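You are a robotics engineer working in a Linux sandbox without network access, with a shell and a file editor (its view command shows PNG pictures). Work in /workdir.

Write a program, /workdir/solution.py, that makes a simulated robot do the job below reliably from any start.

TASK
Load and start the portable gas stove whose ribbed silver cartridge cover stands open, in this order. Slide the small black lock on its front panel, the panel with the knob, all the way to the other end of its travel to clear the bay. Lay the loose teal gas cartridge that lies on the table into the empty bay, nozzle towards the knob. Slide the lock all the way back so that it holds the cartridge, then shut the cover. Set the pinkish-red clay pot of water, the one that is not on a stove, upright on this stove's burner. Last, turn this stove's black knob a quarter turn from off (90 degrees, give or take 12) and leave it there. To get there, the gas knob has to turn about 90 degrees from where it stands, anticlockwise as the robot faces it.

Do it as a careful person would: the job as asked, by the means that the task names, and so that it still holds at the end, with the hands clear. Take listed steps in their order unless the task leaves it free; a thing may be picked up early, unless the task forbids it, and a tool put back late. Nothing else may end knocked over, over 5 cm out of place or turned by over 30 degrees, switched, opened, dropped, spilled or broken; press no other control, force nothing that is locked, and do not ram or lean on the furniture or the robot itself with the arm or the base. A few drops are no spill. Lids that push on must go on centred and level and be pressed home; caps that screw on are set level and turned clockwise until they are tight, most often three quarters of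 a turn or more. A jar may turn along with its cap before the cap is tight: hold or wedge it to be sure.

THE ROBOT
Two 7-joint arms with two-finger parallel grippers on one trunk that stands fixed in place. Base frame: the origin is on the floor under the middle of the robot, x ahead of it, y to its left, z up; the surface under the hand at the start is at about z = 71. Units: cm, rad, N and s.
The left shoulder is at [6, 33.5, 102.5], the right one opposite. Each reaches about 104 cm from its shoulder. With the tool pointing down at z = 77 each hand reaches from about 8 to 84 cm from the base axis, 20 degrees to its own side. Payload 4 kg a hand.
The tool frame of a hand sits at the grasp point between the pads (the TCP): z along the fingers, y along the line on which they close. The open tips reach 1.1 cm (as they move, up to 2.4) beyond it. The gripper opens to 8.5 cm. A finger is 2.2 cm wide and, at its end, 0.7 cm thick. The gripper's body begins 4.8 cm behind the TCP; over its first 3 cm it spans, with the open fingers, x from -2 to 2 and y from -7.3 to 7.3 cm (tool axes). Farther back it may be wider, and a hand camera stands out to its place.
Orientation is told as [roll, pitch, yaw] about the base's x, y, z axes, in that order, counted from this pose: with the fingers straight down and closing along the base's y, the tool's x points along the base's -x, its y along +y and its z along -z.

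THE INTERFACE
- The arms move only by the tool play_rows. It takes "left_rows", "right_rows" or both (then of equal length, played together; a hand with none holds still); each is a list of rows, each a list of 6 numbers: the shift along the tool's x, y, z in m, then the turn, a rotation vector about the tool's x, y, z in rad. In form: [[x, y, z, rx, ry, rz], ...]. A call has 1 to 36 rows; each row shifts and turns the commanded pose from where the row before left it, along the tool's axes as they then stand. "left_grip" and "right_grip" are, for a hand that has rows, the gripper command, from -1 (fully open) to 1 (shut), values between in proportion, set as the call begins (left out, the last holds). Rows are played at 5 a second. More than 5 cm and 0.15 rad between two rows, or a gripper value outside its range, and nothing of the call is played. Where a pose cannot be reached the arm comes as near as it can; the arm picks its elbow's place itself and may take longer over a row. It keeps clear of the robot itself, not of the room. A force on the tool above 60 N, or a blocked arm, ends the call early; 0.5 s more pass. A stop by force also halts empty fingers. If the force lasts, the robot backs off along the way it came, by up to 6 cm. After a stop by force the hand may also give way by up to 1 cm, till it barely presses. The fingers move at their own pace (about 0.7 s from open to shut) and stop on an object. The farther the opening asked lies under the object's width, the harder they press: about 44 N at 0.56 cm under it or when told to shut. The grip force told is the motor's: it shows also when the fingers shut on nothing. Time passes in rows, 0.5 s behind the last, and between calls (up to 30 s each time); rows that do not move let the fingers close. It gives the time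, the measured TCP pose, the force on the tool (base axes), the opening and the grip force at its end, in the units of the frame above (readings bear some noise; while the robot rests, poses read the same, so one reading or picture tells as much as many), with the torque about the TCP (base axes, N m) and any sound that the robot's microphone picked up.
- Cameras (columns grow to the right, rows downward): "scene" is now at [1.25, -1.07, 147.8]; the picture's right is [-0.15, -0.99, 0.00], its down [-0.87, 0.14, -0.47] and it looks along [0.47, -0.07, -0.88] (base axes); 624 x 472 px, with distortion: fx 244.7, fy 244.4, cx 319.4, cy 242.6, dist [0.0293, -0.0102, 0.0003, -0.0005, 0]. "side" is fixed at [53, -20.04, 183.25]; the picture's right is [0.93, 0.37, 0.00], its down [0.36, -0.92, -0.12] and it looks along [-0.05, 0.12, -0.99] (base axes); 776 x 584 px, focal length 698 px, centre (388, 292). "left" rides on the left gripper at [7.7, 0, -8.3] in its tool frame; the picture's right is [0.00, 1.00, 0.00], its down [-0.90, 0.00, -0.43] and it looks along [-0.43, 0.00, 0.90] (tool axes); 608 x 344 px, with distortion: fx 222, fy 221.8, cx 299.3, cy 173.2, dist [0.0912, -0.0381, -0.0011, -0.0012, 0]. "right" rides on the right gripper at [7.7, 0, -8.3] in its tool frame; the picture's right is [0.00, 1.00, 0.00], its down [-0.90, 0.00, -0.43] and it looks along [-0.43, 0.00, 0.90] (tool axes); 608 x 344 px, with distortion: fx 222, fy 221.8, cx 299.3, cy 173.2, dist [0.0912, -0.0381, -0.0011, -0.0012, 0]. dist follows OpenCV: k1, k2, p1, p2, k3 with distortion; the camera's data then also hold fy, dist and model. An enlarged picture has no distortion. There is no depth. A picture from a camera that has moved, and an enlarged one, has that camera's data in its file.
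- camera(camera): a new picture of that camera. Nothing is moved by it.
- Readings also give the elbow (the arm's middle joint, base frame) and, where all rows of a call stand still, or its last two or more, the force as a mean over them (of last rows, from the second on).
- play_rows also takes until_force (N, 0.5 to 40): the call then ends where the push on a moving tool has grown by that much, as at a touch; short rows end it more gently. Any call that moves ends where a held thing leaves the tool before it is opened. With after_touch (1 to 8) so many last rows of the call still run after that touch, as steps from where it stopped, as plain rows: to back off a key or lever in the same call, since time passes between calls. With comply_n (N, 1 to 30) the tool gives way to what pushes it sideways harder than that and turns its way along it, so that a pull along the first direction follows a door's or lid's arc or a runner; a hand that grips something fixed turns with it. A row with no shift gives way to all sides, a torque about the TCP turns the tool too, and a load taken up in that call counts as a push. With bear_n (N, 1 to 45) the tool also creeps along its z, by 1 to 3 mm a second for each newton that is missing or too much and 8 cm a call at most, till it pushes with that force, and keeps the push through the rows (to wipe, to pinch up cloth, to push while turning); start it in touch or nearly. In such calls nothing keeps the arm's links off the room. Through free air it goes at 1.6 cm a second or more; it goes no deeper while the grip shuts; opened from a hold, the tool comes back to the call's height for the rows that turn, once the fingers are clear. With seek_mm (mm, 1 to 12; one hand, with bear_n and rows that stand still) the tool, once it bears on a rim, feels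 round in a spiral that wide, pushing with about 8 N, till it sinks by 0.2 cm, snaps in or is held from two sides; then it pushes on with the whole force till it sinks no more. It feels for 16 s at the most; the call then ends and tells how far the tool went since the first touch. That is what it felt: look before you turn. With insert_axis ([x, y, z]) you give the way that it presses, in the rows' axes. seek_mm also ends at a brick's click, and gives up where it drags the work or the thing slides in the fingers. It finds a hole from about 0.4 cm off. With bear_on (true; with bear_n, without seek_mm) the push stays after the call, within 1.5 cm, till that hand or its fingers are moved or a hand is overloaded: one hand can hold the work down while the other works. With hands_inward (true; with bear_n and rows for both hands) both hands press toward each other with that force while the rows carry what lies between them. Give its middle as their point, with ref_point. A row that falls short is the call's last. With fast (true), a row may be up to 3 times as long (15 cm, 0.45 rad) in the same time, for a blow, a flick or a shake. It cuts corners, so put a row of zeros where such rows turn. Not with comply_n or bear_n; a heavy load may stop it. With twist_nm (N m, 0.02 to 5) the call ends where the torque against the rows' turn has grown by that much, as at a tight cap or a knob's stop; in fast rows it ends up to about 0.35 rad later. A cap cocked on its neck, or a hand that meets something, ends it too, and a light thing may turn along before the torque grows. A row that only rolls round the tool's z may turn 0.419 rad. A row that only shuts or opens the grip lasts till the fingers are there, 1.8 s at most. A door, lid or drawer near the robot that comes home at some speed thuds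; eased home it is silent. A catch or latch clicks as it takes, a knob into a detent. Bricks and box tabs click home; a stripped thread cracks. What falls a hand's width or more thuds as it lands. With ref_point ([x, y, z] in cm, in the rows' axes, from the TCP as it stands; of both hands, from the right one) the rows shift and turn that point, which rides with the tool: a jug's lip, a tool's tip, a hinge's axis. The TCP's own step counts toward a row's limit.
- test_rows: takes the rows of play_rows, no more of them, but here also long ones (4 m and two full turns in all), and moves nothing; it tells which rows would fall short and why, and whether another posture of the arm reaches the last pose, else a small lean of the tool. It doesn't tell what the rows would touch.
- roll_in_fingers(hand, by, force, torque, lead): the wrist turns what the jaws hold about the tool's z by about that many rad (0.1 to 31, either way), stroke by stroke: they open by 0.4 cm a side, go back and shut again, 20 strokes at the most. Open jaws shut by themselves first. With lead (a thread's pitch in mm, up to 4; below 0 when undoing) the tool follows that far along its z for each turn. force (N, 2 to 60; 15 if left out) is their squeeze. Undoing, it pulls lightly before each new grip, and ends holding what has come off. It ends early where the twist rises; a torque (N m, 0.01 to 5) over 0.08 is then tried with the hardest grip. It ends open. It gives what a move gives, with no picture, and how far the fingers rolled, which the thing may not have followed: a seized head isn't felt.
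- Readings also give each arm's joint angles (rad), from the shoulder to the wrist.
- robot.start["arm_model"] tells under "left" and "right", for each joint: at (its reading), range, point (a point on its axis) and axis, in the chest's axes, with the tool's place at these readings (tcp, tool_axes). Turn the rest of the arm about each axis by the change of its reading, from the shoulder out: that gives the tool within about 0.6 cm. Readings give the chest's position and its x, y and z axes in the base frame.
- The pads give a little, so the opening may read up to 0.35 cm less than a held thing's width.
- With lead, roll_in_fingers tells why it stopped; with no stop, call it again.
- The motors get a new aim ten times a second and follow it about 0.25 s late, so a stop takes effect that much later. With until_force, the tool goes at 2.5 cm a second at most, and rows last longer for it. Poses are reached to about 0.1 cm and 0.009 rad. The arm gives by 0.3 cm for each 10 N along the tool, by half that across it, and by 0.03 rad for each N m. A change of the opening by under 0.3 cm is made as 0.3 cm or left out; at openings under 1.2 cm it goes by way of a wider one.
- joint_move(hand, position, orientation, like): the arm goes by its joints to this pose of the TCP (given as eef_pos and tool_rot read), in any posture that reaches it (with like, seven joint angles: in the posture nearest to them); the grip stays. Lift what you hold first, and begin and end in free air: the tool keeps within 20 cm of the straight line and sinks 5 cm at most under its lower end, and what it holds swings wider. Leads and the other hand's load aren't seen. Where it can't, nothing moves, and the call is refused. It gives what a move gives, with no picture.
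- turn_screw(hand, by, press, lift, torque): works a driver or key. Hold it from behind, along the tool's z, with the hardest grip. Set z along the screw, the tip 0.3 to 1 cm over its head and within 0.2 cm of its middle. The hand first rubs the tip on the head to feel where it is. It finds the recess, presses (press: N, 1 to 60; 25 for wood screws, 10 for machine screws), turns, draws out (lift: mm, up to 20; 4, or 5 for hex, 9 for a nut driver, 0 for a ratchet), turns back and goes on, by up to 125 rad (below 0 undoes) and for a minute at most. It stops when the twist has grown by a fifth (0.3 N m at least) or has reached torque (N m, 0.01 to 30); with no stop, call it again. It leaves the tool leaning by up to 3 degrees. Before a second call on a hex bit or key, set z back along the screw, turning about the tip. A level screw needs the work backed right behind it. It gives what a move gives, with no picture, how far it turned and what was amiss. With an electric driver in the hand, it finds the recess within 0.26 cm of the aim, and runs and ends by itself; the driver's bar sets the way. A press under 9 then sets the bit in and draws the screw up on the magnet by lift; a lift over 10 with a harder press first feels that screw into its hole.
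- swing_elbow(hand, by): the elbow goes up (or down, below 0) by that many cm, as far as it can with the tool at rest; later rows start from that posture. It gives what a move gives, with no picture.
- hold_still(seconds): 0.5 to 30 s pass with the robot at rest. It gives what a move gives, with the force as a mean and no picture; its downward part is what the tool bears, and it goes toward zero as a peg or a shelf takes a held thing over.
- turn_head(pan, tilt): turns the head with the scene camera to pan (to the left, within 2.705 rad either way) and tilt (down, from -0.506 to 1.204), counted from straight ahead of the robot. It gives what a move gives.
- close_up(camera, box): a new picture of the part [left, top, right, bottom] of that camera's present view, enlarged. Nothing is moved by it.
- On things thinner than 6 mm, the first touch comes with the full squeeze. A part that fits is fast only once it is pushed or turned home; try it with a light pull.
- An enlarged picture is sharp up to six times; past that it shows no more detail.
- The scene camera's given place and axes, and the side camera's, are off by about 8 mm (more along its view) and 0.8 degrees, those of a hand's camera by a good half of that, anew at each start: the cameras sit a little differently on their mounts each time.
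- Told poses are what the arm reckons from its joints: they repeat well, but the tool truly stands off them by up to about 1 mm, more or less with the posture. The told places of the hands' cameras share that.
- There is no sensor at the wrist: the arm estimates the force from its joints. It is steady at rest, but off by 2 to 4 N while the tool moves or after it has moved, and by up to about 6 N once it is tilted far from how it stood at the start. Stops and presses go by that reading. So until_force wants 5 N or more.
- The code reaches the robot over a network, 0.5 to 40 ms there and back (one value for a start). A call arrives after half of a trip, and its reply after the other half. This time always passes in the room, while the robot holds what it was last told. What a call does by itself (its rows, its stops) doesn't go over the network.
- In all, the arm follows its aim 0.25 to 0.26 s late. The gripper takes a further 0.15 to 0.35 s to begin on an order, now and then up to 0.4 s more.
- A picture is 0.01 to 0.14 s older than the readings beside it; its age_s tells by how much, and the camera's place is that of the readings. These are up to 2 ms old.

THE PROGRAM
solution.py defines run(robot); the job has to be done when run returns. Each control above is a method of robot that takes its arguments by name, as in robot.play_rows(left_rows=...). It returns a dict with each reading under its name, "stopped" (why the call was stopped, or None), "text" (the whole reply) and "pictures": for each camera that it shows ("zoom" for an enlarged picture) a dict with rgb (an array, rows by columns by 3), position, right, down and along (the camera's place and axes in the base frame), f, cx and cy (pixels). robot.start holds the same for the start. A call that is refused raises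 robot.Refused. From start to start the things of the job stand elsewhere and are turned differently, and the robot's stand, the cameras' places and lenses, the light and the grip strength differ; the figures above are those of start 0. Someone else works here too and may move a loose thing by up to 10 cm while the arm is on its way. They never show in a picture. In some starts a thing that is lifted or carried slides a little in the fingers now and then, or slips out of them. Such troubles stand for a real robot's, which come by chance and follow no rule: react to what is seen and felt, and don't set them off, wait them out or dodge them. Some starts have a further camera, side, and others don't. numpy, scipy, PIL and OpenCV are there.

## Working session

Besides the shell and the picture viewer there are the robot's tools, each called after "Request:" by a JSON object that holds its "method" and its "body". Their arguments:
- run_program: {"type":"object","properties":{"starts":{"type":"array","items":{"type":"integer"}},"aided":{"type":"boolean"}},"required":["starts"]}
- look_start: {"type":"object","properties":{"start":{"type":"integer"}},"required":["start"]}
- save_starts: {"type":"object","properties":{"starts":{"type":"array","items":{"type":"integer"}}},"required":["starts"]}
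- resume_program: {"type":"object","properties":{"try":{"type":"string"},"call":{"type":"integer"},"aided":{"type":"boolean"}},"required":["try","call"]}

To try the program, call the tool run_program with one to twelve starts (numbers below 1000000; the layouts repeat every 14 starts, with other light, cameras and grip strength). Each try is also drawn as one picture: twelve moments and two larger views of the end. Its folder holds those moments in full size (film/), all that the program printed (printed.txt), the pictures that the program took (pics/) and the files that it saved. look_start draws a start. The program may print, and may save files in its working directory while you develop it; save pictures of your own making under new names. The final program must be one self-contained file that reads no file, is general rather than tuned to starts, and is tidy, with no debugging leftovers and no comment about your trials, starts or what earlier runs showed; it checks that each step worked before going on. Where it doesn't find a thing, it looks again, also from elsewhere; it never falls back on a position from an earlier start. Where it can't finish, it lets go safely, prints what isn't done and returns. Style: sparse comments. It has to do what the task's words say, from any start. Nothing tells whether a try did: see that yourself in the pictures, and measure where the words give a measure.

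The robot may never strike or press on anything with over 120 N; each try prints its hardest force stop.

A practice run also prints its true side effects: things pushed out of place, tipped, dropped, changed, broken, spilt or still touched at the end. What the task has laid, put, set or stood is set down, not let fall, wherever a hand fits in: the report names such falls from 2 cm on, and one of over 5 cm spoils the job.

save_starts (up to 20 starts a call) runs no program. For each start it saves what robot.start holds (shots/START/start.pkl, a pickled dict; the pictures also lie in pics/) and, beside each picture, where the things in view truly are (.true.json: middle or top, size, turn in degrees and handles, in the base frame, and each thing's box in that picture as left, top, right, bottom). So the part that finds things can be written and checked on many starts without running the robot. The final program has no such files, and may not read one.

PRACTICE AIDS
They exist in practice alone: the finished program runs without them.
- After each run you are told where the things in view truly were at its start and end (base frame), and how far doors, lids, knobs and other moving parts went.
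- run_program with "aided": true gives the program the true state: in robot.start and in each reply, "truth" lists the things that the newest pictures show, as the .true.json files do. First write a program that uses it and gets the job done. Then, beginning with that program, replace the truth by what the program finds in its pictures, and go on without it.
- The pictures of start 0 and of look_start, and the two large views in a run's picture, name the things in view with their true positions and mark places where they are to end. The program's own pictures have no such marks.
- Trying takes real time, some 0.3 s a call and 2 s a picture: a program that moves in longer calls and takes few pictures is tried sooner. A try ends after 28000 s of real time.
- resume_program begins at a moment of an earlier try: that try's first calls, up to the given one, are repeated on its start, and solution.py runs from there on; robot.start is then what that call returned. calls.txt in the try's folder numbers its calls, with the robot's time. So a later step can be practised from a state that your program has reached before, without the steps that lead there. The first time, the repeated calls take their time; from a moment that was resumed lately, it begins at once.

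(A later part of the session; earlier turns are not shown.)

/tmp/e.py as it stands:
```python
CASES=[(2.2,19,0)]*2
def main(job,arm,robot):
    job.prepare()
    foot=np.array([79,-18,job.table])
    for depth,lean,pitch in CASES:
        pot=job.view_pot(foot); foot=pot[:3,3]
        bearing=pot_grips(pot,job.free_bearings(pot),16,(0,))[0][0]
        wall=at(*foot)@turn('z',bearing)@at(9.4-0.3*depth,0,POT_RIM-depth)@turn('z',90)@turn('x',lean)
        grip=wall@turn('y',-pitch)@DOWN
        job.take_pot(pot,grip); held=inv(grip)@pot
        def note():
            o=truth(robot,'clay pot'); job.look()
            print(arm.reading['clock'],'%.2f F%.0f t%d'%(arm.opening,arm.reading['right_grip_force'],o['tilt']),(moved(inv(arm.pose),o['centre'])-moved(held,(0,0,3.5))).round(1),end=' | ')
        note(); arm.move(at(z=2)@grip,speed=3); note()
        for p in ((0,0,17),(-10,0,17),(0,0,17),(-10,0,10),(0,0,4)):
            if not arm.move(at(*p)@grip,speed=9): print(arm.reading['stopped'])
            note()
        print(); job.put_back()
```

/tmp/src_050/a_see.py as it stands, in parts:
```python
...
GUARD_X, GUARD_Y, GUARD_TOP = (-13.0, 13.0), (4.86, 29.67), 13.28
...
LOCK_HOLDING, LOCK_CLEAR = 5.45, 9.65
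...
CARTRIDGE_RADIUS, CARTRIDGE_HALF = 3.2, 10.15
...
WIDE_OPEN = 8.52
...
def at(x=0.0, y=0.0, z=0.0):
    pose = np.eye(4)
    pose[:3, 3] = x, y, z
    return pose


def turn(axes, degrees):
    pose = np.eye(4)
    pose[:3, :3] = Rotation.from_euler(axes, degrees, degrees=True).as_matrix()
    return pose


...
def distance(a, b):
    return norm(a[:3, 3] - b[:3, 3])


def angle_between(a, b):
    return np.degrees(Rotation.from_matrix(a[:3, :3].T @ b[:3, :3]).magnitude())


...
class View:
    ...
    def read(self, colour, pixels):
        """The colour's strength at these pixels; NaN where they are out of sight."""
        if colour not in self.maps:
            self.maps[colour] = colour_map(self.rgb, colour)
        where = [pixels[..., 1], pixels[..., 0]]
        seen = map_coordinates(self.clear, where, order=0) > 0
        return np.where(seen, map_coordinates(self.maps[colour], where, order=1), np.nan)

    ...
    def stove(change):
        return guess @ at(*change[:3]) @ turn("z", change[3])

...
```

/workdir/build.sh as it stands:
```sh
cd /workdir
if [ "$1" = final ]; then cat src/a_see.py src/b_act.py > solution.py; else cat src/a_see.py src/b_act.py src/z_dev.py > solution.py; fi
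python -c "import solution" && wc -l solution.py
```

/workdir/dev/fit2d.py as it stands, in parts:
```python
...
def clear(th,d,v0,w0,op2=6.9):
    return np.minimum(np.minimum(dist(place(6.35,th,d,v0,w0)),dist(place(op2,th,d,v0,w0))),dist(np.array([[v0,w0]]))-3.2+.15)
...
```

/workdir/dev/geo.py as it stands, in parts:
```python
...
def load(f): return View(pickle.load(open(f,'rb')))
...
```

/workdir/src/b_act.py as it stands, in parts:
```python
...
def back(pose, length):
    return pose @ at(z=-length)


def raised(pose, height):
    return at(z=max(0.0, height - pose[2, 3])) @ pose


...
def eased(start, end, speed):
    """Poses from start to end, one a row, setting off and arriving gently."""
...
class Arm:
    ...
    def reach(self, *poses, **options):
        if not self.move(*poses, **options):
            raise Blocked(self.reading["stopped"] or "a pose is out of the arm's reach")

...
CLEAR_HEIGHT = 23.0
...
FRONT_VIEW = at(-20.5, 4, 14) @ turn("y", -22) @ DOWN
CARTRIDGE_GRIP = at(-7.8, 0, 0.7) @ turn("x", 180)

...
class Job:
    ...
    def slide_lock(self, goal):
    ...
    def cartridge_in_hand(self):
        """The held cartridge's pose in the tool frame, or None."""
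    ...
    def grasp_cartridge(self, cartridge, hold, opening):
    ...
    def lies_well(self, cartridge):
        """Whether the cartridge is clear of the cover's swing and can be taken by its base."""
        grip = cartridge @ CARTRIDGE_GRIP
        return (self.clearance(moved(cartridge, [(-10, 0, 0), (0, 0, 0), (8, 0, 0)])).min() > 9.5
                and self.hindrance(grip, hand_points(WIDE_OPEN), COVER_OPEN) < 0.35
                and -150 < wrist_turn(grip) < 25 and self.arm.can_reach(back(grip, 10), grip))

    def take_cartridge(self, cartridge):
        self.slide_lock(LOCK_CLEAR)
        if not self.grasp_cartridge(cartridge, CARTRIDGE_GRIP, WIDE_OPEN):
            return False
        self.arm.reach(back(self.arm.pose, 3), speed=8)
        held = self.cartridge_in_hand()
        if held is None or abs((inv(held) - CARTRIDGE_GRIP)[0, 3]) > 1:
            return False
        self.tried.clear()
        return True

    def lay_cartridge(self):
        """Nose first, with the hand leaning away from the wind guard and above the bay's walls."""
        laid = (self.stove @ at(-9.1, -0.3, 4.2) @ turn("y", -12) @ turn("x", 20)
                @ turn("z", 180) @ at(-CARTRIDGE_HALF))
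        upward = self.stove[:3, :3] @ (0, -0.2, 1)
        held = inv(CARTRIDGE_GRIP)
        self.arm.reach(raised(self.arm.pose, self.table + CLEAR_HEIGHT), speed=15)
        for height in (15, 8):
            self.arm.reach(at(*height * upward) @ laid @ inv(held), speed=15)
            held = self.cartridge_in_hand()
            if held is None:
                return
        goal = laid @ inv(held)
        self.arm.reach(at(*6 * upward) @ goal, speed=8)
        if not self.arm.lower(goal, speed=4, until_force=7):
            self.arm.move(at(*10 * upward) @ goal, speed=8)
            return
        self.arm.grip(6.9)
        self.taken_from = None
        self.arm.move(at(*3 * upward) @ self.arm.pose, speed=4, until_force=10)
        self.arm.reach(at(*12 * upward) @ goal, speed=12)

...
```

View /workdir/runs/051_start102/film.png

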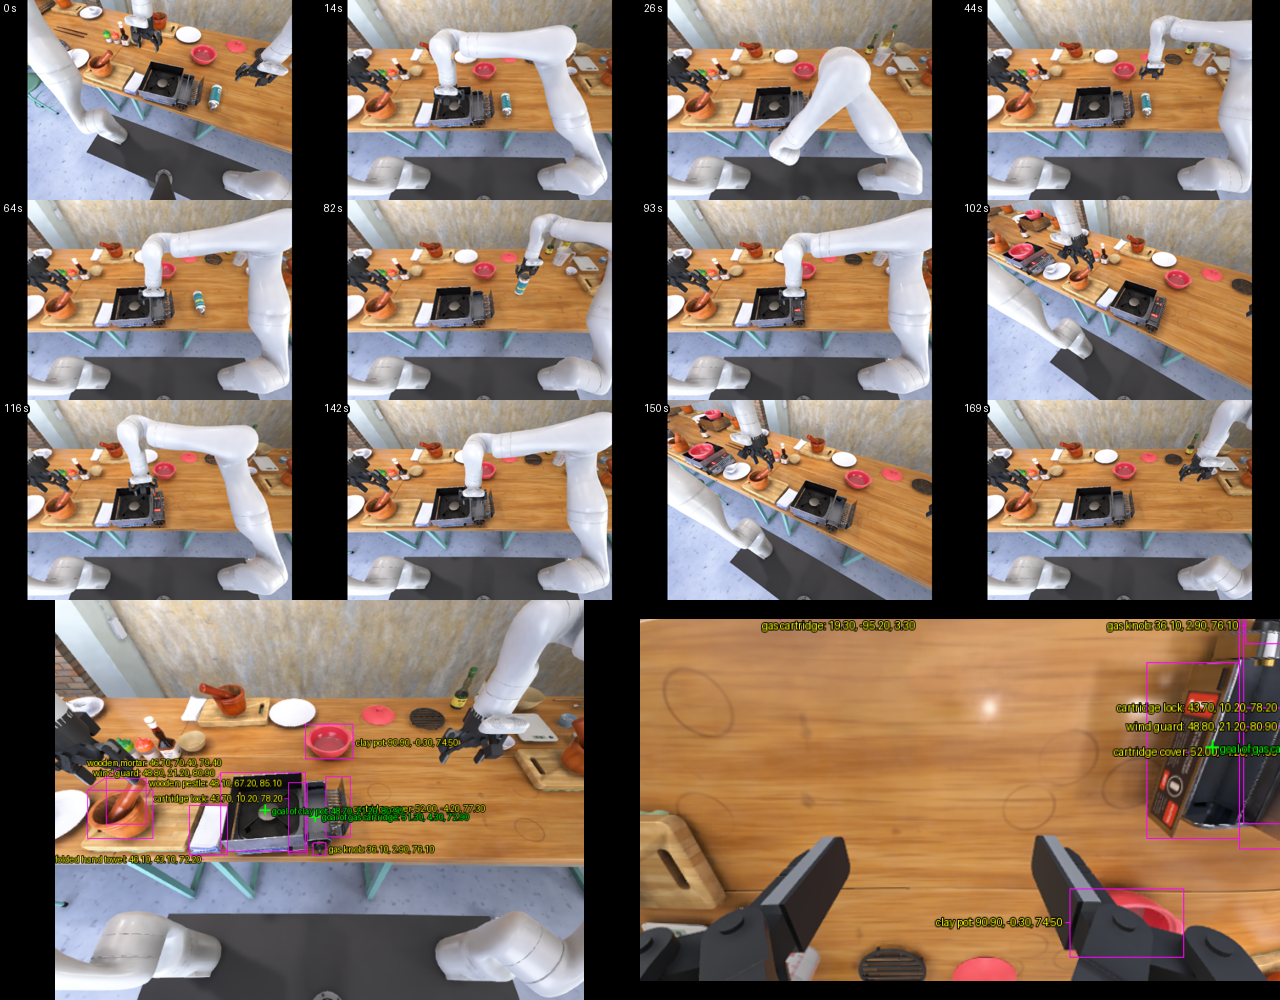

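```bash
cd /workdir && python - <<'P'
import pickle
for run,a,b in (('051_start102',43,67),('050_start102',43,71),('028_start102',40,56),('050_start207',100,112),('050_start211',43,54)):
    c=pickle.load(open(f'runs/{run}/calls.pkl','rb'))
    print(run)
    for i in range(a,b+1):
        n,k,r=c[i]
        if n=='play_rows' and (r['right_gripper_width']<7 or r['stopped']):
            print('  ',i,r['clock'],len(k.get('right_rows',[])),r['right_eef_pos'],'w',r['right_gripper_width'],'gf',r['right_grip_force'],'F',r['right_contact_force'],'M',r['right_moment'],(r['stopped'] or '')[:50])
P
```

```text
051_start102
   44 52.6 1 [60.65, -16.97, 74.94] w 6.44 gf 22.1 F [-0.9, 1.7, 0.3] M [-0.26, -0.17, 0.16] 
   45 53.9 4 [60.73, -17.0, 78.01] w 6.44 gf 21.9 F [0.1, 0.9, -3.6] M [-0.03, -0.23, -0.15] 
   47 56.2 10 [60.75, -16.92, 88.71] w 3.43 gf 2.2 F [0.5, -0.3, 0.5] M [-0.02, 0.0, -0.02] stopped in row 6 (right hand): the held thing left
   62 77.8 1 [62.69, -26.88, 74.95] w 6.44 gf 21.4 F [0.1, -0.9, 0.1] M [0.08, 0.06, 0.02] 
   63 79.2 4 [62.7, -26.89, 77.95] w 6.44 gf 21.5 F [0.3, -1.0, -3.0] M [0.1, -0.24, 0.01] 
   65 82.2 10 [62.78, -26.83, 93.97] w 6.44 gf 22.2 F [-0.3, -0.6, -3.1] M [0.01, -0.07, -0.15] 
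   66 85.8 16 [58.73, 0.94, 94.47] w 1.55 gf 1.4 F [0.2, -1.2, -0.1] M [0.18, -0.04, 0.07] stopped in row 15 (right hand): the held thing lef
050_start102
   44 51.6 1 [60.6, -17.05, 75.58] w 6.44 gf 22.1 F [-0.6, 1.1, -0.3] M [-0.17, -0.03, 0.16] 
   45 52.9 4 [60.6, -17.05, 78.6] w 5.41 gf 0.0 F [-0.4, 0.1, -0.6] M [-0.01, -0.09, -0.19] stopped in row 4 (right hand): the held thing left
   61 74.9 1 [60.61, -16.02, 75.68] w 6.53 gf 21.3 F [-0.8, 0.0, -0.3] M [0.05, -0.1, 0.12] 
   62 76.2 4 [60.57, -16.01, 78.68] w 6.44 gf 20.5 F [1.4, -0.5, -3.1] M [-0.08, 0.02, -0.25] 
   64 78.9 10 [60.65, -16.04, 94.04] w 6.44 gf 20.9 F [0.2, 0.2, -3.8] M [0.01, -0.31, -0.18] 
   65 81.6 11 [58.79, 1.11, 95.15] w 6.44 gf 20.5 F [0.1, -1.2, -2.0] M [-0.02, -0.18, 0.0] 
   67 83.6 6 [59.09, 2.5, 88.19] w 6.44 gf 21.1 F [1.8, 0.2, -3.5] M [0.01, 0.02, 0.15] 
   69 85.3 4 [59.26, 3.0, 86.05] w 6.44 gf 20.7 F [0.3, -1.3, -2.9] M [0.28, -0.26, 0.13] 
   70 89.2 14 [59.12, 4.12, 80.12] w 6.44 gf 20.4 F [0.3, -1.4, -1.2] M [0.08, -0.16, 0.14] stopped in row 14 (right hand): the force on the t
   71 90.6 1 [59.17, 4.18, 80.29] w 6.93 gf 0.8 F [0.4, 0.1, 1.7] M [0.17, -0.04, -0.04] 
028_start102
   44 51.5 1 [60.59, -17.06, 75.58] w 6.44 gf 21.4 F [-0.2, 0.4, -1.2] M [-0.03, -0.19, 0.18] 
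   45 52.8 4 [60.66, -17.04, 78.55] w 6.44 gf 22.3 F [-0.6, -0.3, -3.7] M [0.05, -0.41, -0.07] 
   47 55.4 10 [60.76, -17.01, 94.0] w 6.44 gf 21.5 F [0.0, -0.6, -2.9] M [0.09, -0.24, -0.19] 
   48 58.1 11 [58.6, 1.1, 95.06] w 6.44 gf 21.8 F [1.2, -0.4, -3.3] M [0.02, -0.21, 0.08] 
   50 59.7 5 [58.91, 2.48, 88.14] w 6.44 gf 21.7 F [0.5, -0.7, -2.2] M [0.05, -0.25, 0.02] 
   52 61.0 4 [58.88, 2.89, 86.0] w 6.44 gf 22.4 F [1.3, -2.4, -2.3] M [0.27, -0.09, 0.08] 
   53 64.8 14 [58.84, 4.12, 80.13] w 6.44 gf 22.0 F [0.3, -1.6, 1.0] M [0.17, -0.04, 0.11] 
   54 66.1 1 [58.83, 4.14, 80.12] w 6.93 gf 0.3 F [-0.4, -1.9, 2.1] M [0.23, -0.11, 0.03] 
   55 68.4 8 [58.89, 3.56, 83.07] w 6.93 gf 0.0 F [-0.7, 0.0, 0.6] M [0.02, -0.08, -0.14] 
   56 70.3 7 [59.09, 1.66, 92.01] w 6.86 gf 0.1 F [1.1, 0.4, 1.2] M [-0.1, 0.18, -0.01] 
050_start207
   101 134.2 1 [67.62, -21.1, 75.54] w 6.55 gf 23.7 F [-0.6, 0.3, 0.0] M [-0.28, -0.34, 0.08] 
   102 135.5 4 [67.67, -21.16, 78.52] w 6.55 gf 23.4 F [-1.8, -0.3, -4.3] M [-0.09, -0.74, -0.27] 
   104 138.4 10 [67.7, -21.0, 94.12] w 6.55 gf 23.3 F [-0.9, -0.1, -3.3] M [-0.1, -0.68, -0.13] 
   105 141.8 14 [58.67, 0.74, 95.09] w 6.55 gf 23.2 F [-1.4, 0.0, -3.5] M [-0.25, -0.66, -0.03] 
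   107 143.6 5 [58.71, 2.27, 88.11] w 6.55 gf 24.2 F [-0.9, 0.4, -4.1] M [-0.09, -0.53, 0.1] 
   109 145.1 3 [58.64, 2.56, 86.17] w 6.55 gf 23.6 F [-0.6, -0.5, -4.3] M [0.0, -0.5, 0.09] 
   110 148.9 14 [58.62, 3.87, 80.32] w 6.52 gf 23.0 F [0.4, 1.0, 0.7] M [-0.27, -0.18, 0.0] 
   111 150.7 1 [58.65, 3.87, 80.33] w 6.89 gf 0.0 F [-1.0, -0.1, -1.5] M [-0.17, -0.48, 0.02] 
   112 153.0 8 [58.54, 3.24, 83.11] w 6.89 gf 0.0 F [-2.5, -0.3, -1.9] M [-0.18, -0.47, -0.32] 
050_start211
   44 54.1 1 [55.7, -12.02, 75.53] w 6.44 gf 20.9 F [-0.2, -0.6, 0.2] M [-0.17, 0.08, 0.1] 
   45 55.5 4 [55.69, -12.11, 78.58] w 6.44 gf 20.0 F [-1.3, 0.7, -3.6] M [-0.21, -0.37, -0.01] 
   47 58.2 10 [55.8, -11.97, 94.09] w 6.44 gf 20.9 F [-1.7, -1.0, -4.4] M [0.07, -0.46, -0.02] 
   48 61.0 11 [53.49, 5.9, 95.16] w 6.44 gf 21.1 F [-1.3, -0.7, -3.8] M [-0.07, -0.52, 0.02] 
   50 62.7 5 [53.53, 7.26, 88.3] w 6.44 gf 21.2 F [-0.7, 1.8, -4.3] M [-0.26, -0.23, 0.07] 
   52 64.4 4 [53.6, 7.68, 86.34] w 6.44 gf 20.6 F [-2.2, -0.3, -3.0] M [-0.07, -0.3, 0.03] 
   53 68.2 14 [53.49, 8.78, 80.31] w 6.44 gf 21.1 F [-0.5, 2.7, 0.0] M [-0.37, -0.12, -0.07] 
   54 69.6 1 [53.48, 8.79, 80.24] w 6.9 gf 0.0 F [-1.7, 1.0, -0.4] M [-0.27, -0.35, 0.03] 
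```

```bash
cd /workdir && cat dev/drop.py dev/r.py exp.sh; ls runs/051_start102/pics | tr '\n' ' '
```

```text
class Enough(Exception): pass
def main(job,arm,robot):
    rng=np.random.default_rng(SEED)
    job.prepare()
    state={'n':0,'k':0}
    find=job.find_cartridge
    def counted():
        state['k']+=1
        if state['fresh']:
            state['fresh']=False
            o=truth(robot,'gas cartridge'); c=truth(robot,'cartridge cover')
            print('  ->',o and (moved(inv(job.stove),o['centre']).round(1).tolist(),o['yaw'],o['tilt']),'cover',c and c['now'],'#',_N[0])
        return find()
    job.find_cartridge=counted; state['fresh']=False
    def lay():
        print('   taken at attempt',state['k']); state['k']=0; state['n']+=1
        if state['n']>DROPS: raise Enough()
        laid = (job.stove @ at(-9.1, -0.3, 4.2) @ turn("y", -12) @ turn("x", 20) @ turn("z", 180) @ at(-CARTRIDGE_HALF))
        upward = job.stove[:3, :3] @ (0, -0.2, 1)
        path=[arm.pose]
        for a,b in legs(arm.pose,[raised(arm.pose,job.table+CLEAR_HEIGHT),at(*15*upward)@laid@CARTRIDGE_GRIP,at(*8*upward)@laid@CARTRIDGE_GRIP]): path+=eased(a,b,15)
        rows=rows_along(path)
        cut=int(np.clip(len(rows)-rng.integers(*RANGE),1,len(rows)-1))
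        for f in range(0,cut,36): arm.play(rows[f:min(cut,f+36)])
        p=(inv(job.stove)@arm.pose)[:3,3]
        arm.play(rows[cut:cut+3]+[[0.]*6]*2,rng.choice([6.5,6.8,WIDE_OPEN])); job.taken_from=None
        arm.grip(WIDE_OPEN)
        print(state['n'],'drop at',p.round(1)); state['fresh']=True
    job.lay_cartridge=lay
    for _ in range(4):
        try: job.load_cartridge(); print('seated'); return
        except Enough: job.put_back(); return
        except Unfinished as e:
            if state['k']>8 or 'does not lie' not in str(e): print('FAILED',e); return
import pickle,glob,sys,json,time,importlib.util,numpy as np,cv2
from numpy.linalg import inv,norm
from PIL import Image
from scipy.spatial.transform import Rotation as Rot
exec(open('/workdir/src/a_see.py').read()); exec(open('/workdir/src/b_act.py').read())
np.set_printoptions(precision=2,suppress=True,linewidth=170)
def vec(M): return np.r_[M[:3,3],Rot.from_matrix(M[:3,:3]).as_euler('xyz',degrees=True)]
class Run:
    def __init__(s,tag):
        s.dir=sorted(glob.glob(f'/workdir/runs/{tag}*'))[0]; s.calls=pickle.load(open(s.dir+'/calls.pkl','rb'))
        s.cams=[i for i,(n,k,d) in enumerate(s.calls) if n=='camera' and k['camera']=='right']
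    def reading(s,i):
        while 'right_tool_rot' not in s.calls[i][2]: i-=1
        return s.calls[i][2]
    def tool(s,i):
        r=s.reading(i); return at(*r['right_eef_pos'])@turn('xyz',np.degrees(r['right_tool_rot']))@DOWN
    def opening(s,i): return s.reading(i)['right_gripper_width']
    def raw(s,i):
        p=s.calls[i][2]['pictures']; return View(list(p.values())[0],s.tool(i))
    def view(s,i,mount=None):
        v=s.raw(i); v.correct(np.eye(4) if mount is None else mount); v.hide_fingers(s.opening(i)); return v
    def mount(s):
        a,b=s.cams[:2]; return mount_by_pads([s.raw(a),s.raw(b)],[s.opening(a),s.opening(b)])[0]
    def truth(s,i,name):
        for j in list(range(i,-1,-1))+list(range(i,len(s.calls))):
            for o in s.calls[j][2].get('truth') or []:
                if o['name']==name: return o
    def stove(s,i=0):
        c=s.truth(i,'cartridge cover'); g=s.truth(i,'wind guard')['centre']; yaw=np.degrees(np.arcsin(c['axis'][1]))
        b=s.truth(i,'first stove cartridge bay')['top']; yaw=np.degrees(np.arctan2(g[1]-b[1],g[0]-b[0]))-90-np.degrees(np.arctan2(1.06,17.2))
        return at(g[0],g[1],g[2]-9.9)@turn('z',yaw)@at(y=-17.2)
def draw(v,pose=None,outline=None,k=2,im=None):
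    if im is None:
        im=cv2.resize(v.rgb,None,fx=k,fy=k,interpolation=cv2.INTER_CUBIC); im=(255*(im/255)**.7).astype(np.uint8)
        c=cv2.resize(v.clear,None,fx=k,fy=k); im[cv2.Canny(c*255,10,20)>0]=(255,0,255)
    if pose is None: return im
    for e in outline((inv(pose)@v.pose)[:3,3]):
        q,n,f,seen=snap(v,pose,e,3); p=v.project(pose,e.points)
        for a,b,ff,ss in zip(p,q,f,seen):
            if ss: cv2.circle(im,tuple(np.int32(((a+.5)*k-.5)*16)),20,(0,255,0) if ff and norm(a-b)<1.5 else (255,255,0) if ff else (255,0,0),-1,cv2.LINE_AA,4)
    return im
def show(ims,cols=1,out='/tmp/a.png',w=None):
    if w: ims=[cv2.resize(i,(w,int(i.shape[0]*w/i.shape[1])),interpolation=cv2.INTER_AREA) for i in ims]
    H=max(i.shape[0] for i in ims);W=max(i.shape[1] for i in ims)
    M=np.zeros((H*((len(ims)+cols-1)//cols),W*cols,3),np.uint8)
    for j,i in enumerate(ims): M[j//cols*H:j//cols*H+i.shape[0],j%cols*W:j%cols*W+i.shape[1]]=i
    Image.fromarray(M).save(out)
# exp.sh file : experiment on top of the sources; file defines main(job, arm, robot)
cd /workdir; cat src/a_see.py src/b_act.py > solution.py
cat >> solution.py <<'P'
def run(robot):
    job=Job(robot); main(job,job.arm,robot)
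def truth(robot,name):
    for c in ('scene','right','side'):
        try: t=robot._r.camera(camera=c)['truth']
        except Exception: continue
        o=[o for o in t if o['name']==name]
        if o: return o[0]
def tell(arm,tag=''):
    d=arm.reading; print(tag,d['clock'],d['right_eef_pos'],d['right_tool_rot'],'F',d['right_contact_force'],'M',d['right_moment'],'w',d['right_gripper_width'],d['right_joint angles'],(d['stopped'] or '')[:60])
P
cat $1 src/z_dev.py >> solution.py
000_left.json 000_left.png 000_right.json 000_right.png 000_scene.json 000_scene.png 000_side.json 000_side.png 007_right.json 007_right.png 009_right.json 009_right.png 010_scene.json 010_scene.png 014_right.json 014_right.png 017_right.json 017_right.png 021_right.json 021_right.png 026_right.json 026_right.png 040_right.json 040_right.png 043_right.json 043_right.png 049_right.json 049_right.png 054_right.json 054_right.png 062_right.json 062_right.png 065_right.json 065_right.png 071_right.json 071_right.png 076_right.json 076_right.png 085_right.json 085_right.png 086_scene.json 086_scene.png 091_scene.json 091_scene.png 093_scene.json 093_scene.png 095_scene.json 095_scene.png 098_right.json 098_right.png 102_right.json 102_right.png 105_right.json 105_right.png 108_right.json 108_right.png 124_right.json 124_right.png 125_scene.json 125_scene.png 129_scene.json 129_scene.png 131_scene.json 131_scene.png 133_scene.json 133_scene.png 136_right.json 136_right.png 139_right.json 139_right.png 143_right.json 143_right.png 146_right.json 146_right.png 
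```

```bash
cd /workdir && python - <<'P'
p='src/b_act.py'; s=open(p).read()
s=s.replace('CARTRIDGE_GRIP = at(-7.8, 0, 0.7)','CARTRIDGE_GRIP = at(-3.6, 0, 0.9)')
old=s[s.index('    def take_cartridge(self, cartridge):'):s.index('            held = self.cartridge_in_hand()\n            if held is None:')]
new='''    def held_firmly(self):
        held, meant = self.cartridge_in_hand(), inv(CARTRIDGE_GRIP)
        return held is not None and distance(held, meant) < 1 and angle_between(held, meant) < 6

    def take_cartridge(self, cartridge):
        """Lifts it over the table, where it can still be put back if it slides in the fingers."""
        self.slide_lock(LOCK_CLEAR)
        if not self.grasp_cartridge(cartridge, CARTRIDGE_GRIP, WIDE_OPEN):
            return False
        self.arm.reach(back(self.arm.pose, 3), speed=8)
        if not self.held_firmly():
            return False
        self.tried.clear()
        self.arm.reach(raised(self.arm.pose, self.table + GUARD_TOP + 6), speed=15)
        return self.held_firmly()

    def lay_cartridge(self):
        """Nose first, with the hand leaning away from the wind guard and above the bay's walls."""
        laid = (self.stove @ at(-9.1, -0.3, 4.2) @ turn("y", -14) @ turn("x", 20)
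                @ turn("z", 180) @ at(-CARTRIDGE_HALF))
        upward = self.stove[:3, :3] @ (0, -0.2, 1)
        held = inv(CARTRIDGE_GRIP)
        for height in (13, 8):
            self.arm.reach(at(*height * upward) @ laid @ inv(held), speed=18)
'''
s=s.replace(old,new)
s=s.replace("can be taken by its base.","can be taken from above.")
open(p,'w').write(s)
P
sh build.sh
```

```text
1292 solution.py
```

Request:
{"method": "run_program", "body": {"starts": [102,211], "aided": true}}

```text
start 102: the program ran to its end; ended at 247 s after 174 calls; force stops 0; side effects: none; picture: runs/052_start102/film.png
truly, at the start (base frame, cm): cartridge lock middle [43.9, 6.1, 78.2], slid to 4.2 (shut 0.0, open 4.2); gas cartridge middle [52.9, -17.0, 74.2], turned -90.0 degrees; first stove cartridge bay top [51.1, 4.2, 72.9], turned -85.0 degrees; cartridge cover middle [51.8, -4.2, 77.3], turned to 100.0 degrees (shut 0.0, open 100.0); clay pot middle [90.9, -0.3, 74.5], turned -78.0 degrees; first stove burner top [48.7, 21.2, 80.9], turned -85.0 degrees; gas knob middle [36.0, 2.9, 76.1], turned to 0.0 degrees (shut 0.0, open 100.0); wind guard middle [48.7, 21.2, 80.9], turned -85.0 degrees; gas stove middle [49.0, 16.4, 76.0], turned -85.0 degrees; folded hand towel middle [46.1, 43.1, 72.2], its own corners [[36.7, 48.3, 71.3], [36.6, 47.5, 71.9], [35.7, 46.6, 72.4], [37.3, 48.4, 73.0]], 27% lying open
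truly, at the end (base frame, cm): cartridge lock middle [43.9, 6.1, 78.2], slid to 4.2 (shut 0.0, open 4.2); gas cartridge middle [51.1, 4.6, 76.2], turned -85.0 degrees; first stove cartridge bay top [51.1, 4.2, 72.9], turned -85.0 degrees; cartridge cover middle [51.2, 2.7, 78.9], turned to -0.0 degrees (shut 0.0, open 100.0); clay pot middle [48.7, 21.3, 84.4], turned -62.0 degrees; first stove burner top [48.7, 21.2, 80.9], turned -85.0 degrees; gas knob middle [36.0, 2.9, 76.1], turned to 88.3 degrees (shut 0.0, open 100.0); wooden pestle middle [48.1, 67.2, 85.1], turned -100.0 degrees; folded hand towel middle [46.1, 43.1, 72.2], its own corners [[36.7, 48.3, 71.3], [36.6, 47.5, 71.9], [35.7, 46.6, 72.4], [37.3, 48.4, 73.0]], 27% lying open; wind guard middle [48.7, 21.2, 80.9], turned -85.0 degrees; wooden mortar middle [46.7, 70.4, 79.4], turned -50.0 degrees
truly, parts that move: cartridge lock slides from 0 (shut) to 42 (open) mm: 42 at the start, -0 to 42 on the way, 42 at the end; cartridge cover turns from 0 (shut) to 100 (open) degrees: 100 at the start, -0 to 100 on the way, -0 at the end; gas knob turns from 0 (shut) to 100 (open) degrees: 0 at the start, 0 to 88.4 on the way, 88.3 at the end
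Interrupted: stopped in row 5 (right hand): the held thing left the tool; the commanded pose is now the measured one
Done.

start 211: the program ran to its end; ended at 227 s after 152 calls; force stops 0; side effects: none; picture: runs/052_start211/film.png
truly, at the start (base frame, cm): cartridge lock middle [38.9, 11.1, 78.2], slid to 4.2 (shut 0.0, open 4.2); gas cartridge middle [47.8, -12.0, 74.2], turned -90.0 degrees; first stove cartridge bay top [46.1, 9.2, 72.9], turned -86.0 degrees; cartridge cover middle [46.8, 0.8, 77.3], turned to 100.0 degrees (shut 0.0, open 100.0); clay pot middle [84.1, -15.3, 74.5], turned 48.0 degrees; first stove burner top [43.7, 26.2, 80.9], turned -86.0 degrees; gas knob middle [31.0, 7.9, 76.1], turned to 0.0 degrees (shut 0.0, open 100.0); wind guard middle [43.7, 26.2, 80.9], turned -86.0 degrees; gas stove middle [44.0, 21.4, 76.0], turned -86.0 degrees; folded hand towel middle [41.1, 48.1, 72.2], its own corners [[31.7, 53.3, 71.3], [31.6, 52.5, 71.9], [30.7, 51.6, 72.4], [32.3, 53.3, 73.0]], 27% lying open
truly, at the end (base frame, cm): cartridge lock middle [38.9, 11.1, 78.2], slid to 4.2 (shut 0.0, open 4.2); gas cartridge middle [46.1, 8.9, 76.2], turned -85.0 degrees; first stove cartridge bay top [46.1, 9.2, 72.9], turned -86.0 degrees; cartridge cover middle [46.2, 7.7, 78.9], turned to -0.0 degrees (shut 0.0, open 100.0); clay pot middle [44.0, 26.2, 84.4], turned 108.0 degrees; first stove burner top [43.7, 26.2, 80.9], turned -86.0 degrees; gas knob middle [31.0, 7.9, 76.1], turned to 90.7 degrees (shut 0.0, open 100.0); wind guard middle [43.7, 26.2, 80.9], turned -86.0 degrees; wooden pestle middle [43.1, 72.2, 85.1], turned -100.0 degrees; folded hand towel middle [41.1, 48.1, 72.2], its own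 corners [[31.7, 53.3, 71.3], [31.6, 52.5, 71.9], [30.7, 51.6, 72.4], [32.3, 53.3, 73.0]], 27% lying open; gas stove middle [44.0, 21.4, 76.0], turned -86.0 degrees
truly, parts that move: cartridge lock slides from 0 (shut) to 42 (open) mm: 42 at the start, -0 to 42 on the way, 42 at the end; cartridge cover turns from 0 (shut) to 100 (open) degrees: 100 at the start, -0 to 100 on the way, -0 at the end; gas knob turns from 0 (shut) to 100 (open) degrees: 0 at the start, 0 to 90.7 on the way, 90.7 at the end
Done.
```

```bash
cd /workdir && W=150 X="see_\|lock_pl\|cover_\|fit_pose" ./lg 052_start102 "== grasp_cartridge" 52; echo; W=150 X="see_\|lock_pl\|cover_" ./lg 052_start211 "== grasp_cartridge" 64
```

```text
 52.1 #44 == grasp_cartridge True
 53.4 #45   rows 4  [56.46, -16.96, 78.12] F [-2.0, -0.7, -4.4] w 6.44 
 53.4 #46   camera right cartridge=([52.9, -17.0, 77.2], -90.0, 90)
 53.4 #46 == cartridge_in_hand [3.62 -0.04 0.82 | 180.0 0.6 -0.1]
 53.4 #46 == held_firmly True
 55.5 #47   rows 8  [56.48, -17.0, 85.61] F [-1.2, 0.2, 0.5] w 2.87 STOP 5 held thing left the tool; the commanded pose is now the
 57.2 #48   rows 1 {g -1.0} [56.47, -17.0, 85.57] F [-0.9, 0.3, 0.8] w 8.51 
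 59.5 #49   rows 9  [56.41, -16.98, 94.7] F [-0.3, 0.0, 0.4] w 8.51 
 59.5 #49 == let_go None
 59.5 #49 == put_back None
 62.4 #51   rows 12 {g -1.0} [39.98, 6.31, 95.91] F [1.2, -1.3, 0.6] w 8.51 
 62.4 #52   camera right cartridge=([52.8, -17.0, 74.3], -90.0, 90)
 62.4 #52 == inspect None
 62.4 #52 == cartridge_seated False
 66.3 #54   rows 13 {g -1.0} [58.5, -18.34, 94.08] F [-0.1, 0.0, 0.3] w 8.51 
 66.3 #55   camera right
 66.3 #55 == view_cartridge [52.79 -17.02 74.15 | 0.0 0.0 179.9]
 66.3 #55 == find_cartridge [52.79 -17.02 74.15 | 0.0 0.0 179.9]
 66.3 #56 == lies_well True
 66.3 #56 == slide_lock None
 68.3 #58   rows 5 {g -1.0} [56.34, -17.0, 94.07] F [0.0, -0.2, 0.7] w 8.51 
 69.9 #59   rows 5  [56.35, -16.99, 84.96] F [-1.6, -0.8, 1.1] w 8.51 
 69.9 #60   camera right
 69.9 #60 == cartridge_still_there [52.76 -17.04 74.25 | 0.0 0.0 -179.8]
 74.8 #61   rows 11 {uf: 10} [56.36, -17.06, 75.18] F [-0.7, 0.5, 0.7] w 8.51 
 76.6 #62   rows 1 {g 1.0} [56.41, -17.07, 75.18] F [-1.2, 0.2, 0.5] w 6.44 
 76.6 #62 == grasp_cartridge True
 77.9 #63   rows 4  [56.41, -17.01, 78.19] F [0.1, -0.4, -2.5] w 6.44 
 77.9 #64   camera right cartridge=([52.8, -17.0, 77.2], -90.0, 90)
 77.9 #64 == cartridge_in_hand [3.64 -0.04 0.92 | 180.0 0.2 -0.1]
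 77.9 #64 == held_firmly True
 80.5 #65   rows 8  [56.42, -17.11, 90.21] F [0.6, 0.7, -3.4] w 6.44 
 80.5 #66   camera right cartridge=([52.8, -17.1, 89.3], -90.0, 90)
 80.5 #66 == cartridge_in_hand [3.63 -0.00 0.91 | -180.0 0.2 -0.1]
 80.5 #66 == held_firmly True
 80.5 #66 == take_cartridge True
 83.5 #67   rows 10  [54.41, 1.28, 92.34] F [0.7, 0.7, -3.2] w 6.44 
 83.5 #68   camera right cartridge=([51.1, 1.4, 90.3], -80.0, 107)
 83.5 #68 == cartridge_in_hand [3.65 0.01 1.19 | -180.0 -2.4 -0.1]
 85.3 #69   rows 4  [54.5, 2.15, 87.48] F [-0.1, -0.8, -3.0] w 6.44 
 85.3 #70   camera right cartridge=([51.2, 2.3, 85.5], -80.0, 105)
 85.3 #70 == cartridge_in_hand [3.63 0.02 1.17 | 180.0 -2.3 0.0]
 87.2 #71   rows 4  [54.38, 2.61, 85.4] F [-1.1, -1.3, -1.8] w 6.44 
 90.8 #72   rows 13 {uf: 7} [54.29, 3.79, 79.68] F [-1.3, 0.0, 1.1] w 6.44 
 92.3 #73   rows 1 {g -0.61} [54.33, 3.71, 79.66] F [-0.6, -1.8, -0.8] w 6.86 
 94.6 #74   rows 8 {uf: 10} [54.33, 3.23, 82.45] F [-0.1, -0.6, -0.9] w 6.86 
 96.7 #75   rows 8  [54.55, 1.35, 91.5] F [-0.7, -0.3, 1.1] w 6.86 
 96.7 #75 == lay_cartridge None
 97.6 #76   rows 2  [54.53, 1.36, 93.93] F [-0.8, -0.4, -0.1] w 6.86 
 99.6 #78   rows 7 {g -1.0} [39.99, 6.23, 96.06] F [-1.1, 0.2, 0.7] w 8.48 
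 99.6 #79   camera right cartridge=([51.1, 3.8, 76.2], -85.0, 90)
 99.6 #79 == inspect None

 54.5 #44 == grasp_cartridge True
 55.9 #45   rows 4  [51.56, -12.08, 78.19] F [-2.1, 1.3, -3.3] w 6.44 
 55.9 #46   camera right cartridge=([47.9, -12.1, 77.2], -90.0, 90)
 55.9 #46 fit_pose ([47.89 -12.05 77.27 | 0.1 1.0 179.5] 0.98)
 55.9 #46 fit_pose ([47.89 -12.05 77.28 | 0.1 1.0 179.5] 1.00)
 55.9 #46 fit_pose ([46.16 -12.04 77.25 | 0.1 0.4 179.4] 0.75)
 55.9 #46 fit_pose ([46.17 -12.04 77.25 | 0.1 0.3 179.4] 0.76)
 55.9 #46 fit_pose ([49.86 -12.07 77.09 | 0.1 -3.5 179.5] 0.64)
 55.9 #46 fit_pose ([50.04 -12.07 77.24 | 0.1 -0.4 179.5] 0.61)
 55.9 #46 fit_pose ([47.90 -12.05 77.27 | 0.1 1.2 179.5] 0.98)
 55.9 #46 fit_pose ([47.95 -12.05 77.27 | 0.1 2.2 179.5] 1.00)
 55.9 #46 fit_pose ([47.91 -12.05 77.28 | 0.1 1.3 179.5] 0.98)
 55.9 #46 fit_pose ([48.82 -12.01 77.11 | 0.1 26.9 179.4] 0.37)
 55.9 #46 == cartridge_in_hand [3.67 -0.01 0.91 | -180.0 -0.9 -0.0]
 55.9 #46 == held_firmly True
 58.5 #47   rows 8  [51.56, -12.06, 90.36] F [-1.1, -0.7, -3.6] w 6.44 
 58.5 #48   camera right cartridge=([47.9, -12.0, 89.4], -90.0, 90)
 58.5 #48 fit_pose ([47.87 -12.02 89.43 | 0.1 0.4 179.4] 0.96)
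 58.5 #48 fit_pose ([47.87 -12.02 89.43 | 0.1 0.4 179.4] 0.96)
 58.5 #48 fit_pose ([46.17 -12.01 89.42 | 0.1 -0.0 179.4] 0.73)
 58.5 #48 fit_pose ([46.17 -12.01 89.42 | 0.1 0.1 179.4] 0.73)
 58.5 #48 fit_pose ([49.90 -12.04 89.26 | 0.1 -3.1 179.5] 0.69)
 58.5 #48 fit_pose ([49.90 -12.04 89.27 | 0.1 -3.0 179.5] 0.68)
 58.5 #48 fit_pose ([47.88 -12.02 89.44 | 0.1 0.7 179.4] 0.98)
 58.5 #48 fit_pose ([47.96 -12.02 89.43 | 0.1 2.2 179.4] 0.98)
 58.5 #48 fit_pose ([47.87 -12.02 89.43 | 0.1 0.5 179.4] 0.98)
 58.5 #48 fit_pose ([48.85 -12.01 89.49 | 0.1 28.8 179.5] 0.39)
 58.5 #48 == cartridge_in_hand [3.69 0.00 0.93 | -180.0 -0.4 -0.0]
 58.5 #48 == held_firmly True
 58.5 #48 == take_cartridge True
 61.3 #49   rows 9  [49.44, 6.1, 92.38] F [-0.9, 0.1, -3.8] w 6.44 
 61.3 #50   camera right cartridge=([46.1, 6.2, 90.6], -81.0, 104)
 61.3 #50 fit_pose ([46.05 6.16 90.71 | -20.0 14.2 -176.0] 0.90)
 61.3 #50 fit_pose ([46.06 6.17 90.72 | -20.0 14.5 -176.1] 0.90)
 61.3 #50 fit_pose ([43.56 5.98 90.10 | -19.9 13.7 -175.8] 0.50)
 61.3 #50 fit_pose ([44.37 6.03 90.31 | -19.9 13.7 -175.8] 0.54)
 61.3 #50 fit_pose ([47.97 6.36 91.01 | -19.7 9.9 -174.4] 0.49)
 61.3 #50 fit_pose ([47.97 6.36 91.03 | -19.7 10.2 -174.6] 0.60)
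 61.3 #50 fit_pose ([46.07 6.17 90.73 | -20.0 14.7 -176.2] 0.90)
 61.3 #50 fit_pose ([46.25 6.44 90.06 | -20.1 15.5 -176.6] 0.69)
 61.3 #50 fit_pose ([46.08 6.16 90.74 | -20.0 14.8 -176.3] 0.92)
 61.3 #50 fit_pose ([46.77 6.68 89.66 | -21.3 24.2 -180.0] 0.37)
 61.3 #50 == cartridge_in_hand [3.64 0.01 0.86 | -180.0 -1.3 -0.0]
 63.2 #51   rows 4  [49.41, 6.97, 87.34] F [-2.6, -0.3, -1.5] w 6.44 
 63.2 #52   camera right cartridge=([46.0, 7.0, 85.6], -80.0, 103)
 63.2 #52 fit_pose ([45.97 7.04 85.71 | -20.0 13.3 -175.5] 0.90)
 63.2 #52 fit_pose ([45.97 7.04 85.72 | -20.0 13.4 -175.5] 0.92)
 63.2 #52 fit_pose ([42.91 6.79 85.00 | -20.0 13.1 -175.4] 0.65)
 63.2 #52 fit_pose ([44.29 6.90 85.32 | -20.0 13.3 -175.5] 0.59)
 63.2 #52 fit_pose ([47.94 7.26 86.00 | -19.7 9.6 -174.1] 0.70)
 63.2 #52 fit_pose ([48.02 7.23 86.12 | -19.8 11.6 -174.8] 0.56)
 63.2 #52 fit_pose ([45.97 7.04 85.72 | -20.0 13.5 -175.5] 0.92)
 63.2 #52 fit_pose ([46.12 7.05 85.76 | -20.3 16.3 -176.6] 0.85)
 63.2 #52 fit_pose ([45.98 7.04 85.72 | -20.0 13.6 -175.6] 0.90)
 63.2 #52 fit_pose ([46.90 7.80 83.88 | -21.6 25.3 179.7] 0.28)
 63.2 #52 == cartridge_in_hand [3.70 0.05 0.89 | 180.0 -0.5 0.0]
 64.8 #53   rows 3  [49.48, 7.35, 85.4] F [-1.5, 1.1, -3.8] w 6.44 
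 68.5 #54   rows 14 {uf: 7} [49.32, 8.66, 79.69] F [-1.7, 0.9, -2.0] w 6.44 STOP 14 touch
 69.6 #55   rows 1 {g -0.61} [49.33, 8.67, 79.72] F [-1.3, -1.3, 2.0] w 6.86 
 71.9 #56   rows 8 {uf: 10} [49.41, 8.03, 82.68] F [-0.7, -0.6, 0.8] w 6.9 
 73.9 #57   rows 7  [49.56, 6.21, 91.42] F [-2.9, 2.8, -0.8] w 6.9 
 73.9 #57 == lay_cartridge None
 74.8 #58   rows 2  [49.59, 6.18, 94.09] F [-1.5, -0.2, -0.8] w 6.86 
 76.8 #60   rows 7 {g -1.0} [34.98, 11.15, 96.13] F [-2.5, -0.4, -1.0] w 8.46 
```

```bash
cd /workdir && sed -i 's/self.arm.reach(at(\*12 \* upward) @ goal, speed=12)/self.arm.reach(at(*14 * upward) @ goal, speed=12)/' src/b_act.py && python - <<'P'
s=open('/workdir/dev/drop.py').read()
s=s.replace('turn("y", -12)','turn("y", -14)').replace("[raised(arm.pose,job.table+CLEAR_HEIGHT),at(*15*upward)@laid@CARTRIDGE_GRIP,at(*8*upward)@laid@CARTRIDGE_GRIP]","[at(*13*upward)@laid@CARTRIDGE_GRIP,at(*8*upward)@laid@CARTRIDGE_GRIP]").replace('eased(a,b,15)','eased(a,b,18)')
open('/workdir/dev/drop.py','w').write(s)
P
(echo "SEED=1; DROPS=12; RANGE=(2,12)"; cat dev/drop.py) > /tmp/e.py; sh exp.sh /tmp/e.py; sed -n 30,40p runs/052_start211/calls.txt | cut -c1-120
```

```text
30 35.9 s play_rows
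31 37.6 s play_rows
32 37.7 s test_rows
33 40.2 s play_rows
34 40.2 s camera
35 40.9 s test_rows
36 43.9 s play_rows
37 43.9 s camera
38 44.4 s test_rows
39 44.5 s test_rows
40 46.0 s play_rows
```

Request:
{"method": "resume_program", "body": {"try": "052_start211", "call": 34, "aided": true}}

```text
start 211: the program ran to its end; ended at 88 s after 43 calls; force stops 0; side effects: stove gas was dropped, not set down; picture: runs/053_start211/film.png
truly, at the start (base frame, cm): cartridge lock middle [38.9, 11.1, 78.2], slid to 4.2 (shut 0.0, open 4.2); gas cartridge middle [47.8, -12.0, 74.2], turned -90.0 degrees; first stove cartridge bay top [46.1, 9.2, 72.9], turned -86.0 degrees; cartridge cover middle [46.8, 0.8, 77.3], turned to 100.0 degrees (shut 0.0, open 100.0); clay pot middle [84.1, -15.3, 74.5], turned 48.0 degrees; first stove burner top [43.7, 26.2, 80.9], turned -86.0 degrees; gas knob middle [31.0, 7.9, 76.1], turned to 0.0 degrees (shut 0.0, open 100.0); wind guard middle [43.7, 26.2, 80.9], turned -86.0 degrees; gas stove middle [44.0, 21.4, 76.0], turned -86.0 degrees; folded hand towel middle [41.1, 48.1, 72.2], its own corners [[31.7, 53.3, 71.3], [31.6, 52.5, 71.9], [30.7, 51.6, 72.4], [32.3, 53.3, 73.0]], 27% lying open
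truly, at the end (base frame, cm): cartridge lock middle [38.6, 15.3, 78.2], slid to 0.0 (shut 0.0, open 4.2); gas cartridge middle [45.9, 9.3, 76.2], turned -85.0 degrees; first stove cartridge bay top [46.2, 9.3, 72.9], turned -85.0 degrees; cartridge cover middle [46.8, 0.8, 77.3], turned to 100.0 degrees (shut 0.0, open 100.0); clay pot middle [84.1, -15.3, 74.5], turned 48.0 degrees; first stove burner top [43.7, 26.2, 80.9], turned -85.0 degrees; gas knob middle [31.0, 7.9, 76.1], turned to 0.0 degrees (shut 0.0, open 100.0); wind guard middle [43.7, 26.2, 80.9], turned -85.0 degrees; gas stove middle [44.0, 21.4, 76.0], turned -85.0 degrees; wooden pestle middle [43.1, 72.2, 85.1], turned -100.0 degrees; folded hand towel middle [41.1, 48.1, 72.2], its own corners [[31.7, 53.3, 71.3], [31.6, 52.5, 71.9], [30.7, 51.6, 72.4], [32.3, 53.3, 73.0]], 27% lying open
truly, parts that move: cartridge lock slides from 0 (shut) to 42 (open) mm: 42 at the start, -0 to 42 on the way, 0 at the end; cartridge cover turns from 0 (shut) to 100 (open) degrees: 100 at the start, 100 to 100 on the way, 100 at the end; gas knob turns from 0 (shut) to 100 (open) degrees: 0 at the start, 0 to 0 on the way, 0 at the end
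   taken at attempt 1
1 drop at [ 4.2 -8.8 20.6]
seated
```

```bash
cd /workdir && (echo "SEED=2; DROPS=10; RANGE=(6,11)"; cat dev/drop.py) > /tmp/e.py; sh exp.sh /tmp/e.py
```

```text
(no output)
```

Request:
{"method": "resume_program", "body": {"try": "052_start211", "call": 34, "aided": true}}

```text
start 211: the program crashed; ended at 322 s after 224 calls; force stops 1, the hardest at 60 N; side effects: none; picture: runs/054_start211/film.png
truly, at the start (base frame, cm): cartridge lock middle [38.9, 11.1, 78.2], slid to 4.2 (shut 0.0, open 4.2); gas cartridge middle [47.8, -12.0, 74.2], turned -90.0 degrees; first stove cartridge bay top [46.1, 9.2, 72.9], turned -86.0 degrees; cartridge cover middle [46.8, 0.8, 77.3], turned to 100.0 degrees (shut 0.0, open 100.0); clay pot middle [84.1, -15.3, 74.5], turned 48.0 degrees; first stove burner top [43.7, 26.2, 80.9], turned -86.0 degrees; gas knob middle [31.0, 7.9, 76.1], turned to 0.0 degrees (shut 0.0, open 100.0); wind guard middle [43.7, 26.2, 80.9], turned -86.0 degrees; gas stove middle [44.0, 21.4, 76.0], turned -86.0 degrees; folded hand towel middle [41.1, 48.1, 72.2], its own corners [[31.7, 53.3, 71.3], [31.6, 52.5, 71.9], [30.7, 51.6, 72.4], [32.3, 53.3, 73.0]], 27% lying open
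truly, at the end (base frame, cm): cartridge lock middle [38.6, 15.0, 78.2], slid to 0.0 (shut 0.0, open 4.2); gas cartridge middle [97.1, -65.0, 74.3], turned 127.0 degrees; first stove cartridge bay top [46.1, 8.9, 72.9], turned -86.0 degrees; cartridge cover middle [46.7, 0.5, 77.3], turned to 100.0 degrees (shut 0.0, open 100.0); clay pot middle [84.2, -15.3, 74.5], turned 48.0 degrees; first stove burner top [43.8, 25.9, 80.9], turned -86.0 degrees; gas knob middle [30.9, 7.8, 76.1], turned to 0.0 degrees (shut 0.0, open 100.0); wind guard middle [43.8, 26.0, 80.9], turned -86.0 degrees; wooden pestle middle [43.1, 72.2, 85.1], turned -100.0 degrees; folded hand towel middle [41.1, 48.1, 72.2], its own corners [[31.7, 53.3, 71.3], [31.6, 52.5, 71.9], [30.7, 51.6, 72.4], [32.3, 53.3, 73.0]], 27% lying open; gas stove middle [44.1, 21.1, 76.0], turned -86.0 degrees
truly, parts that move: cartridge lock slides from 0 (shut) to 42 (open) mm: 42 at the start, -0 to 42 on the way, 0 at the end; cartridge cover turns from 0 (shut) to 100 (open) degrees: 100 at the start, 100 to 100 on the way, 100 at the end; gas knob turns from 0 (shut) to 100 (open) degrees: 0 at the start, 0 to 0 on the way, 0 at the end
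00.0 # 137
   taken at attempt 3
4 drop at [  5.1 -14.4  20.2]
  -> ([47.1, -76.9, 3.2], 127.0, 90) cover 100.0 # 204
Traceback (most recent call last):
  File "solution.py", line 1335, in run
    try: _run(rec)
         ~~~~^^^^^
  File "solution.py", line 1239, in run
    job=Job(robot); main(job,job.arm,robot)
                    ~~~~^^^^^^^^^^^^^^^^^^^
  File "solution.py", line 1279, in main
    try: job.load_cartridge(); print('seated'); return
         ~~~~~~~~~~~~~~~~~~^^
  File "solution.py", line 1301, in g
    try: r=f(*a,**k)
           ~^^^^^^^^
  File "solution.py", line 981, in load_cartridge
    cartridge = self.find_cartridge()
  File "solution.py", line 1261, in counted
    return find()
  File "solution.py", line 1301, in g
    try: r=f(*a,**k)
           ~^^^^^^^^
  File "solution.py", line 855, in find_cartridge
    pose = None if guess is None else self.view_cartridge(guess[:3, 3], view.pose[:3, 3])
                                      ~~~~~~~~~~~~~~~~~~~^^^^^^^^^^^^^^^^^^^^^^^^^^^^^^^^
  File "solution.py", line 1301, in g
    try: r=f(*a,**k)
           ~^^^^^^^^
  File "solution.py", line 841, in view_cartridge
    views = [self.look_from(viewpoint(foot + (4, 0, 0), away))]
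             ~~~~~~~~~~~~~~^^^^^^^^^^^^^^^^^^^^^^^^^^^^^^^^^^^
  File "solution.py", line 716, in look_from
    self.travel(pose, opening=WIDE_OPEN)
    ~~~~~~~~~~~^^^^^^^^^^^^^^^^^^^^^^^^^
  File "solution.py", line 711, in travel
    self.arm.swing(raised(pose, height), **options)
    ~~~~~~~~~~~~~~^^^^^^^^^^^^^^^^^^^^^^^^^^^^^^^^^
  File "solution.py", line 571, in swing
    self.reading = self.robot.joint_move(hand=self.side, position=pose[:3, 3].tolist(),
                   ~~~~~~~~~~~~~~~~~~~~~^^^^^^^^^^^^^^^^^^^^^^^^^^^^^^^^^^^^^^^^^^^^^^^
  File "solution.py", line 1317, in g
    try: d=getattr(s._r,n)(**k)
           ~~~~~~~~~~~~~~~^^^^^
Refused: it found no way there; nothing moved
```

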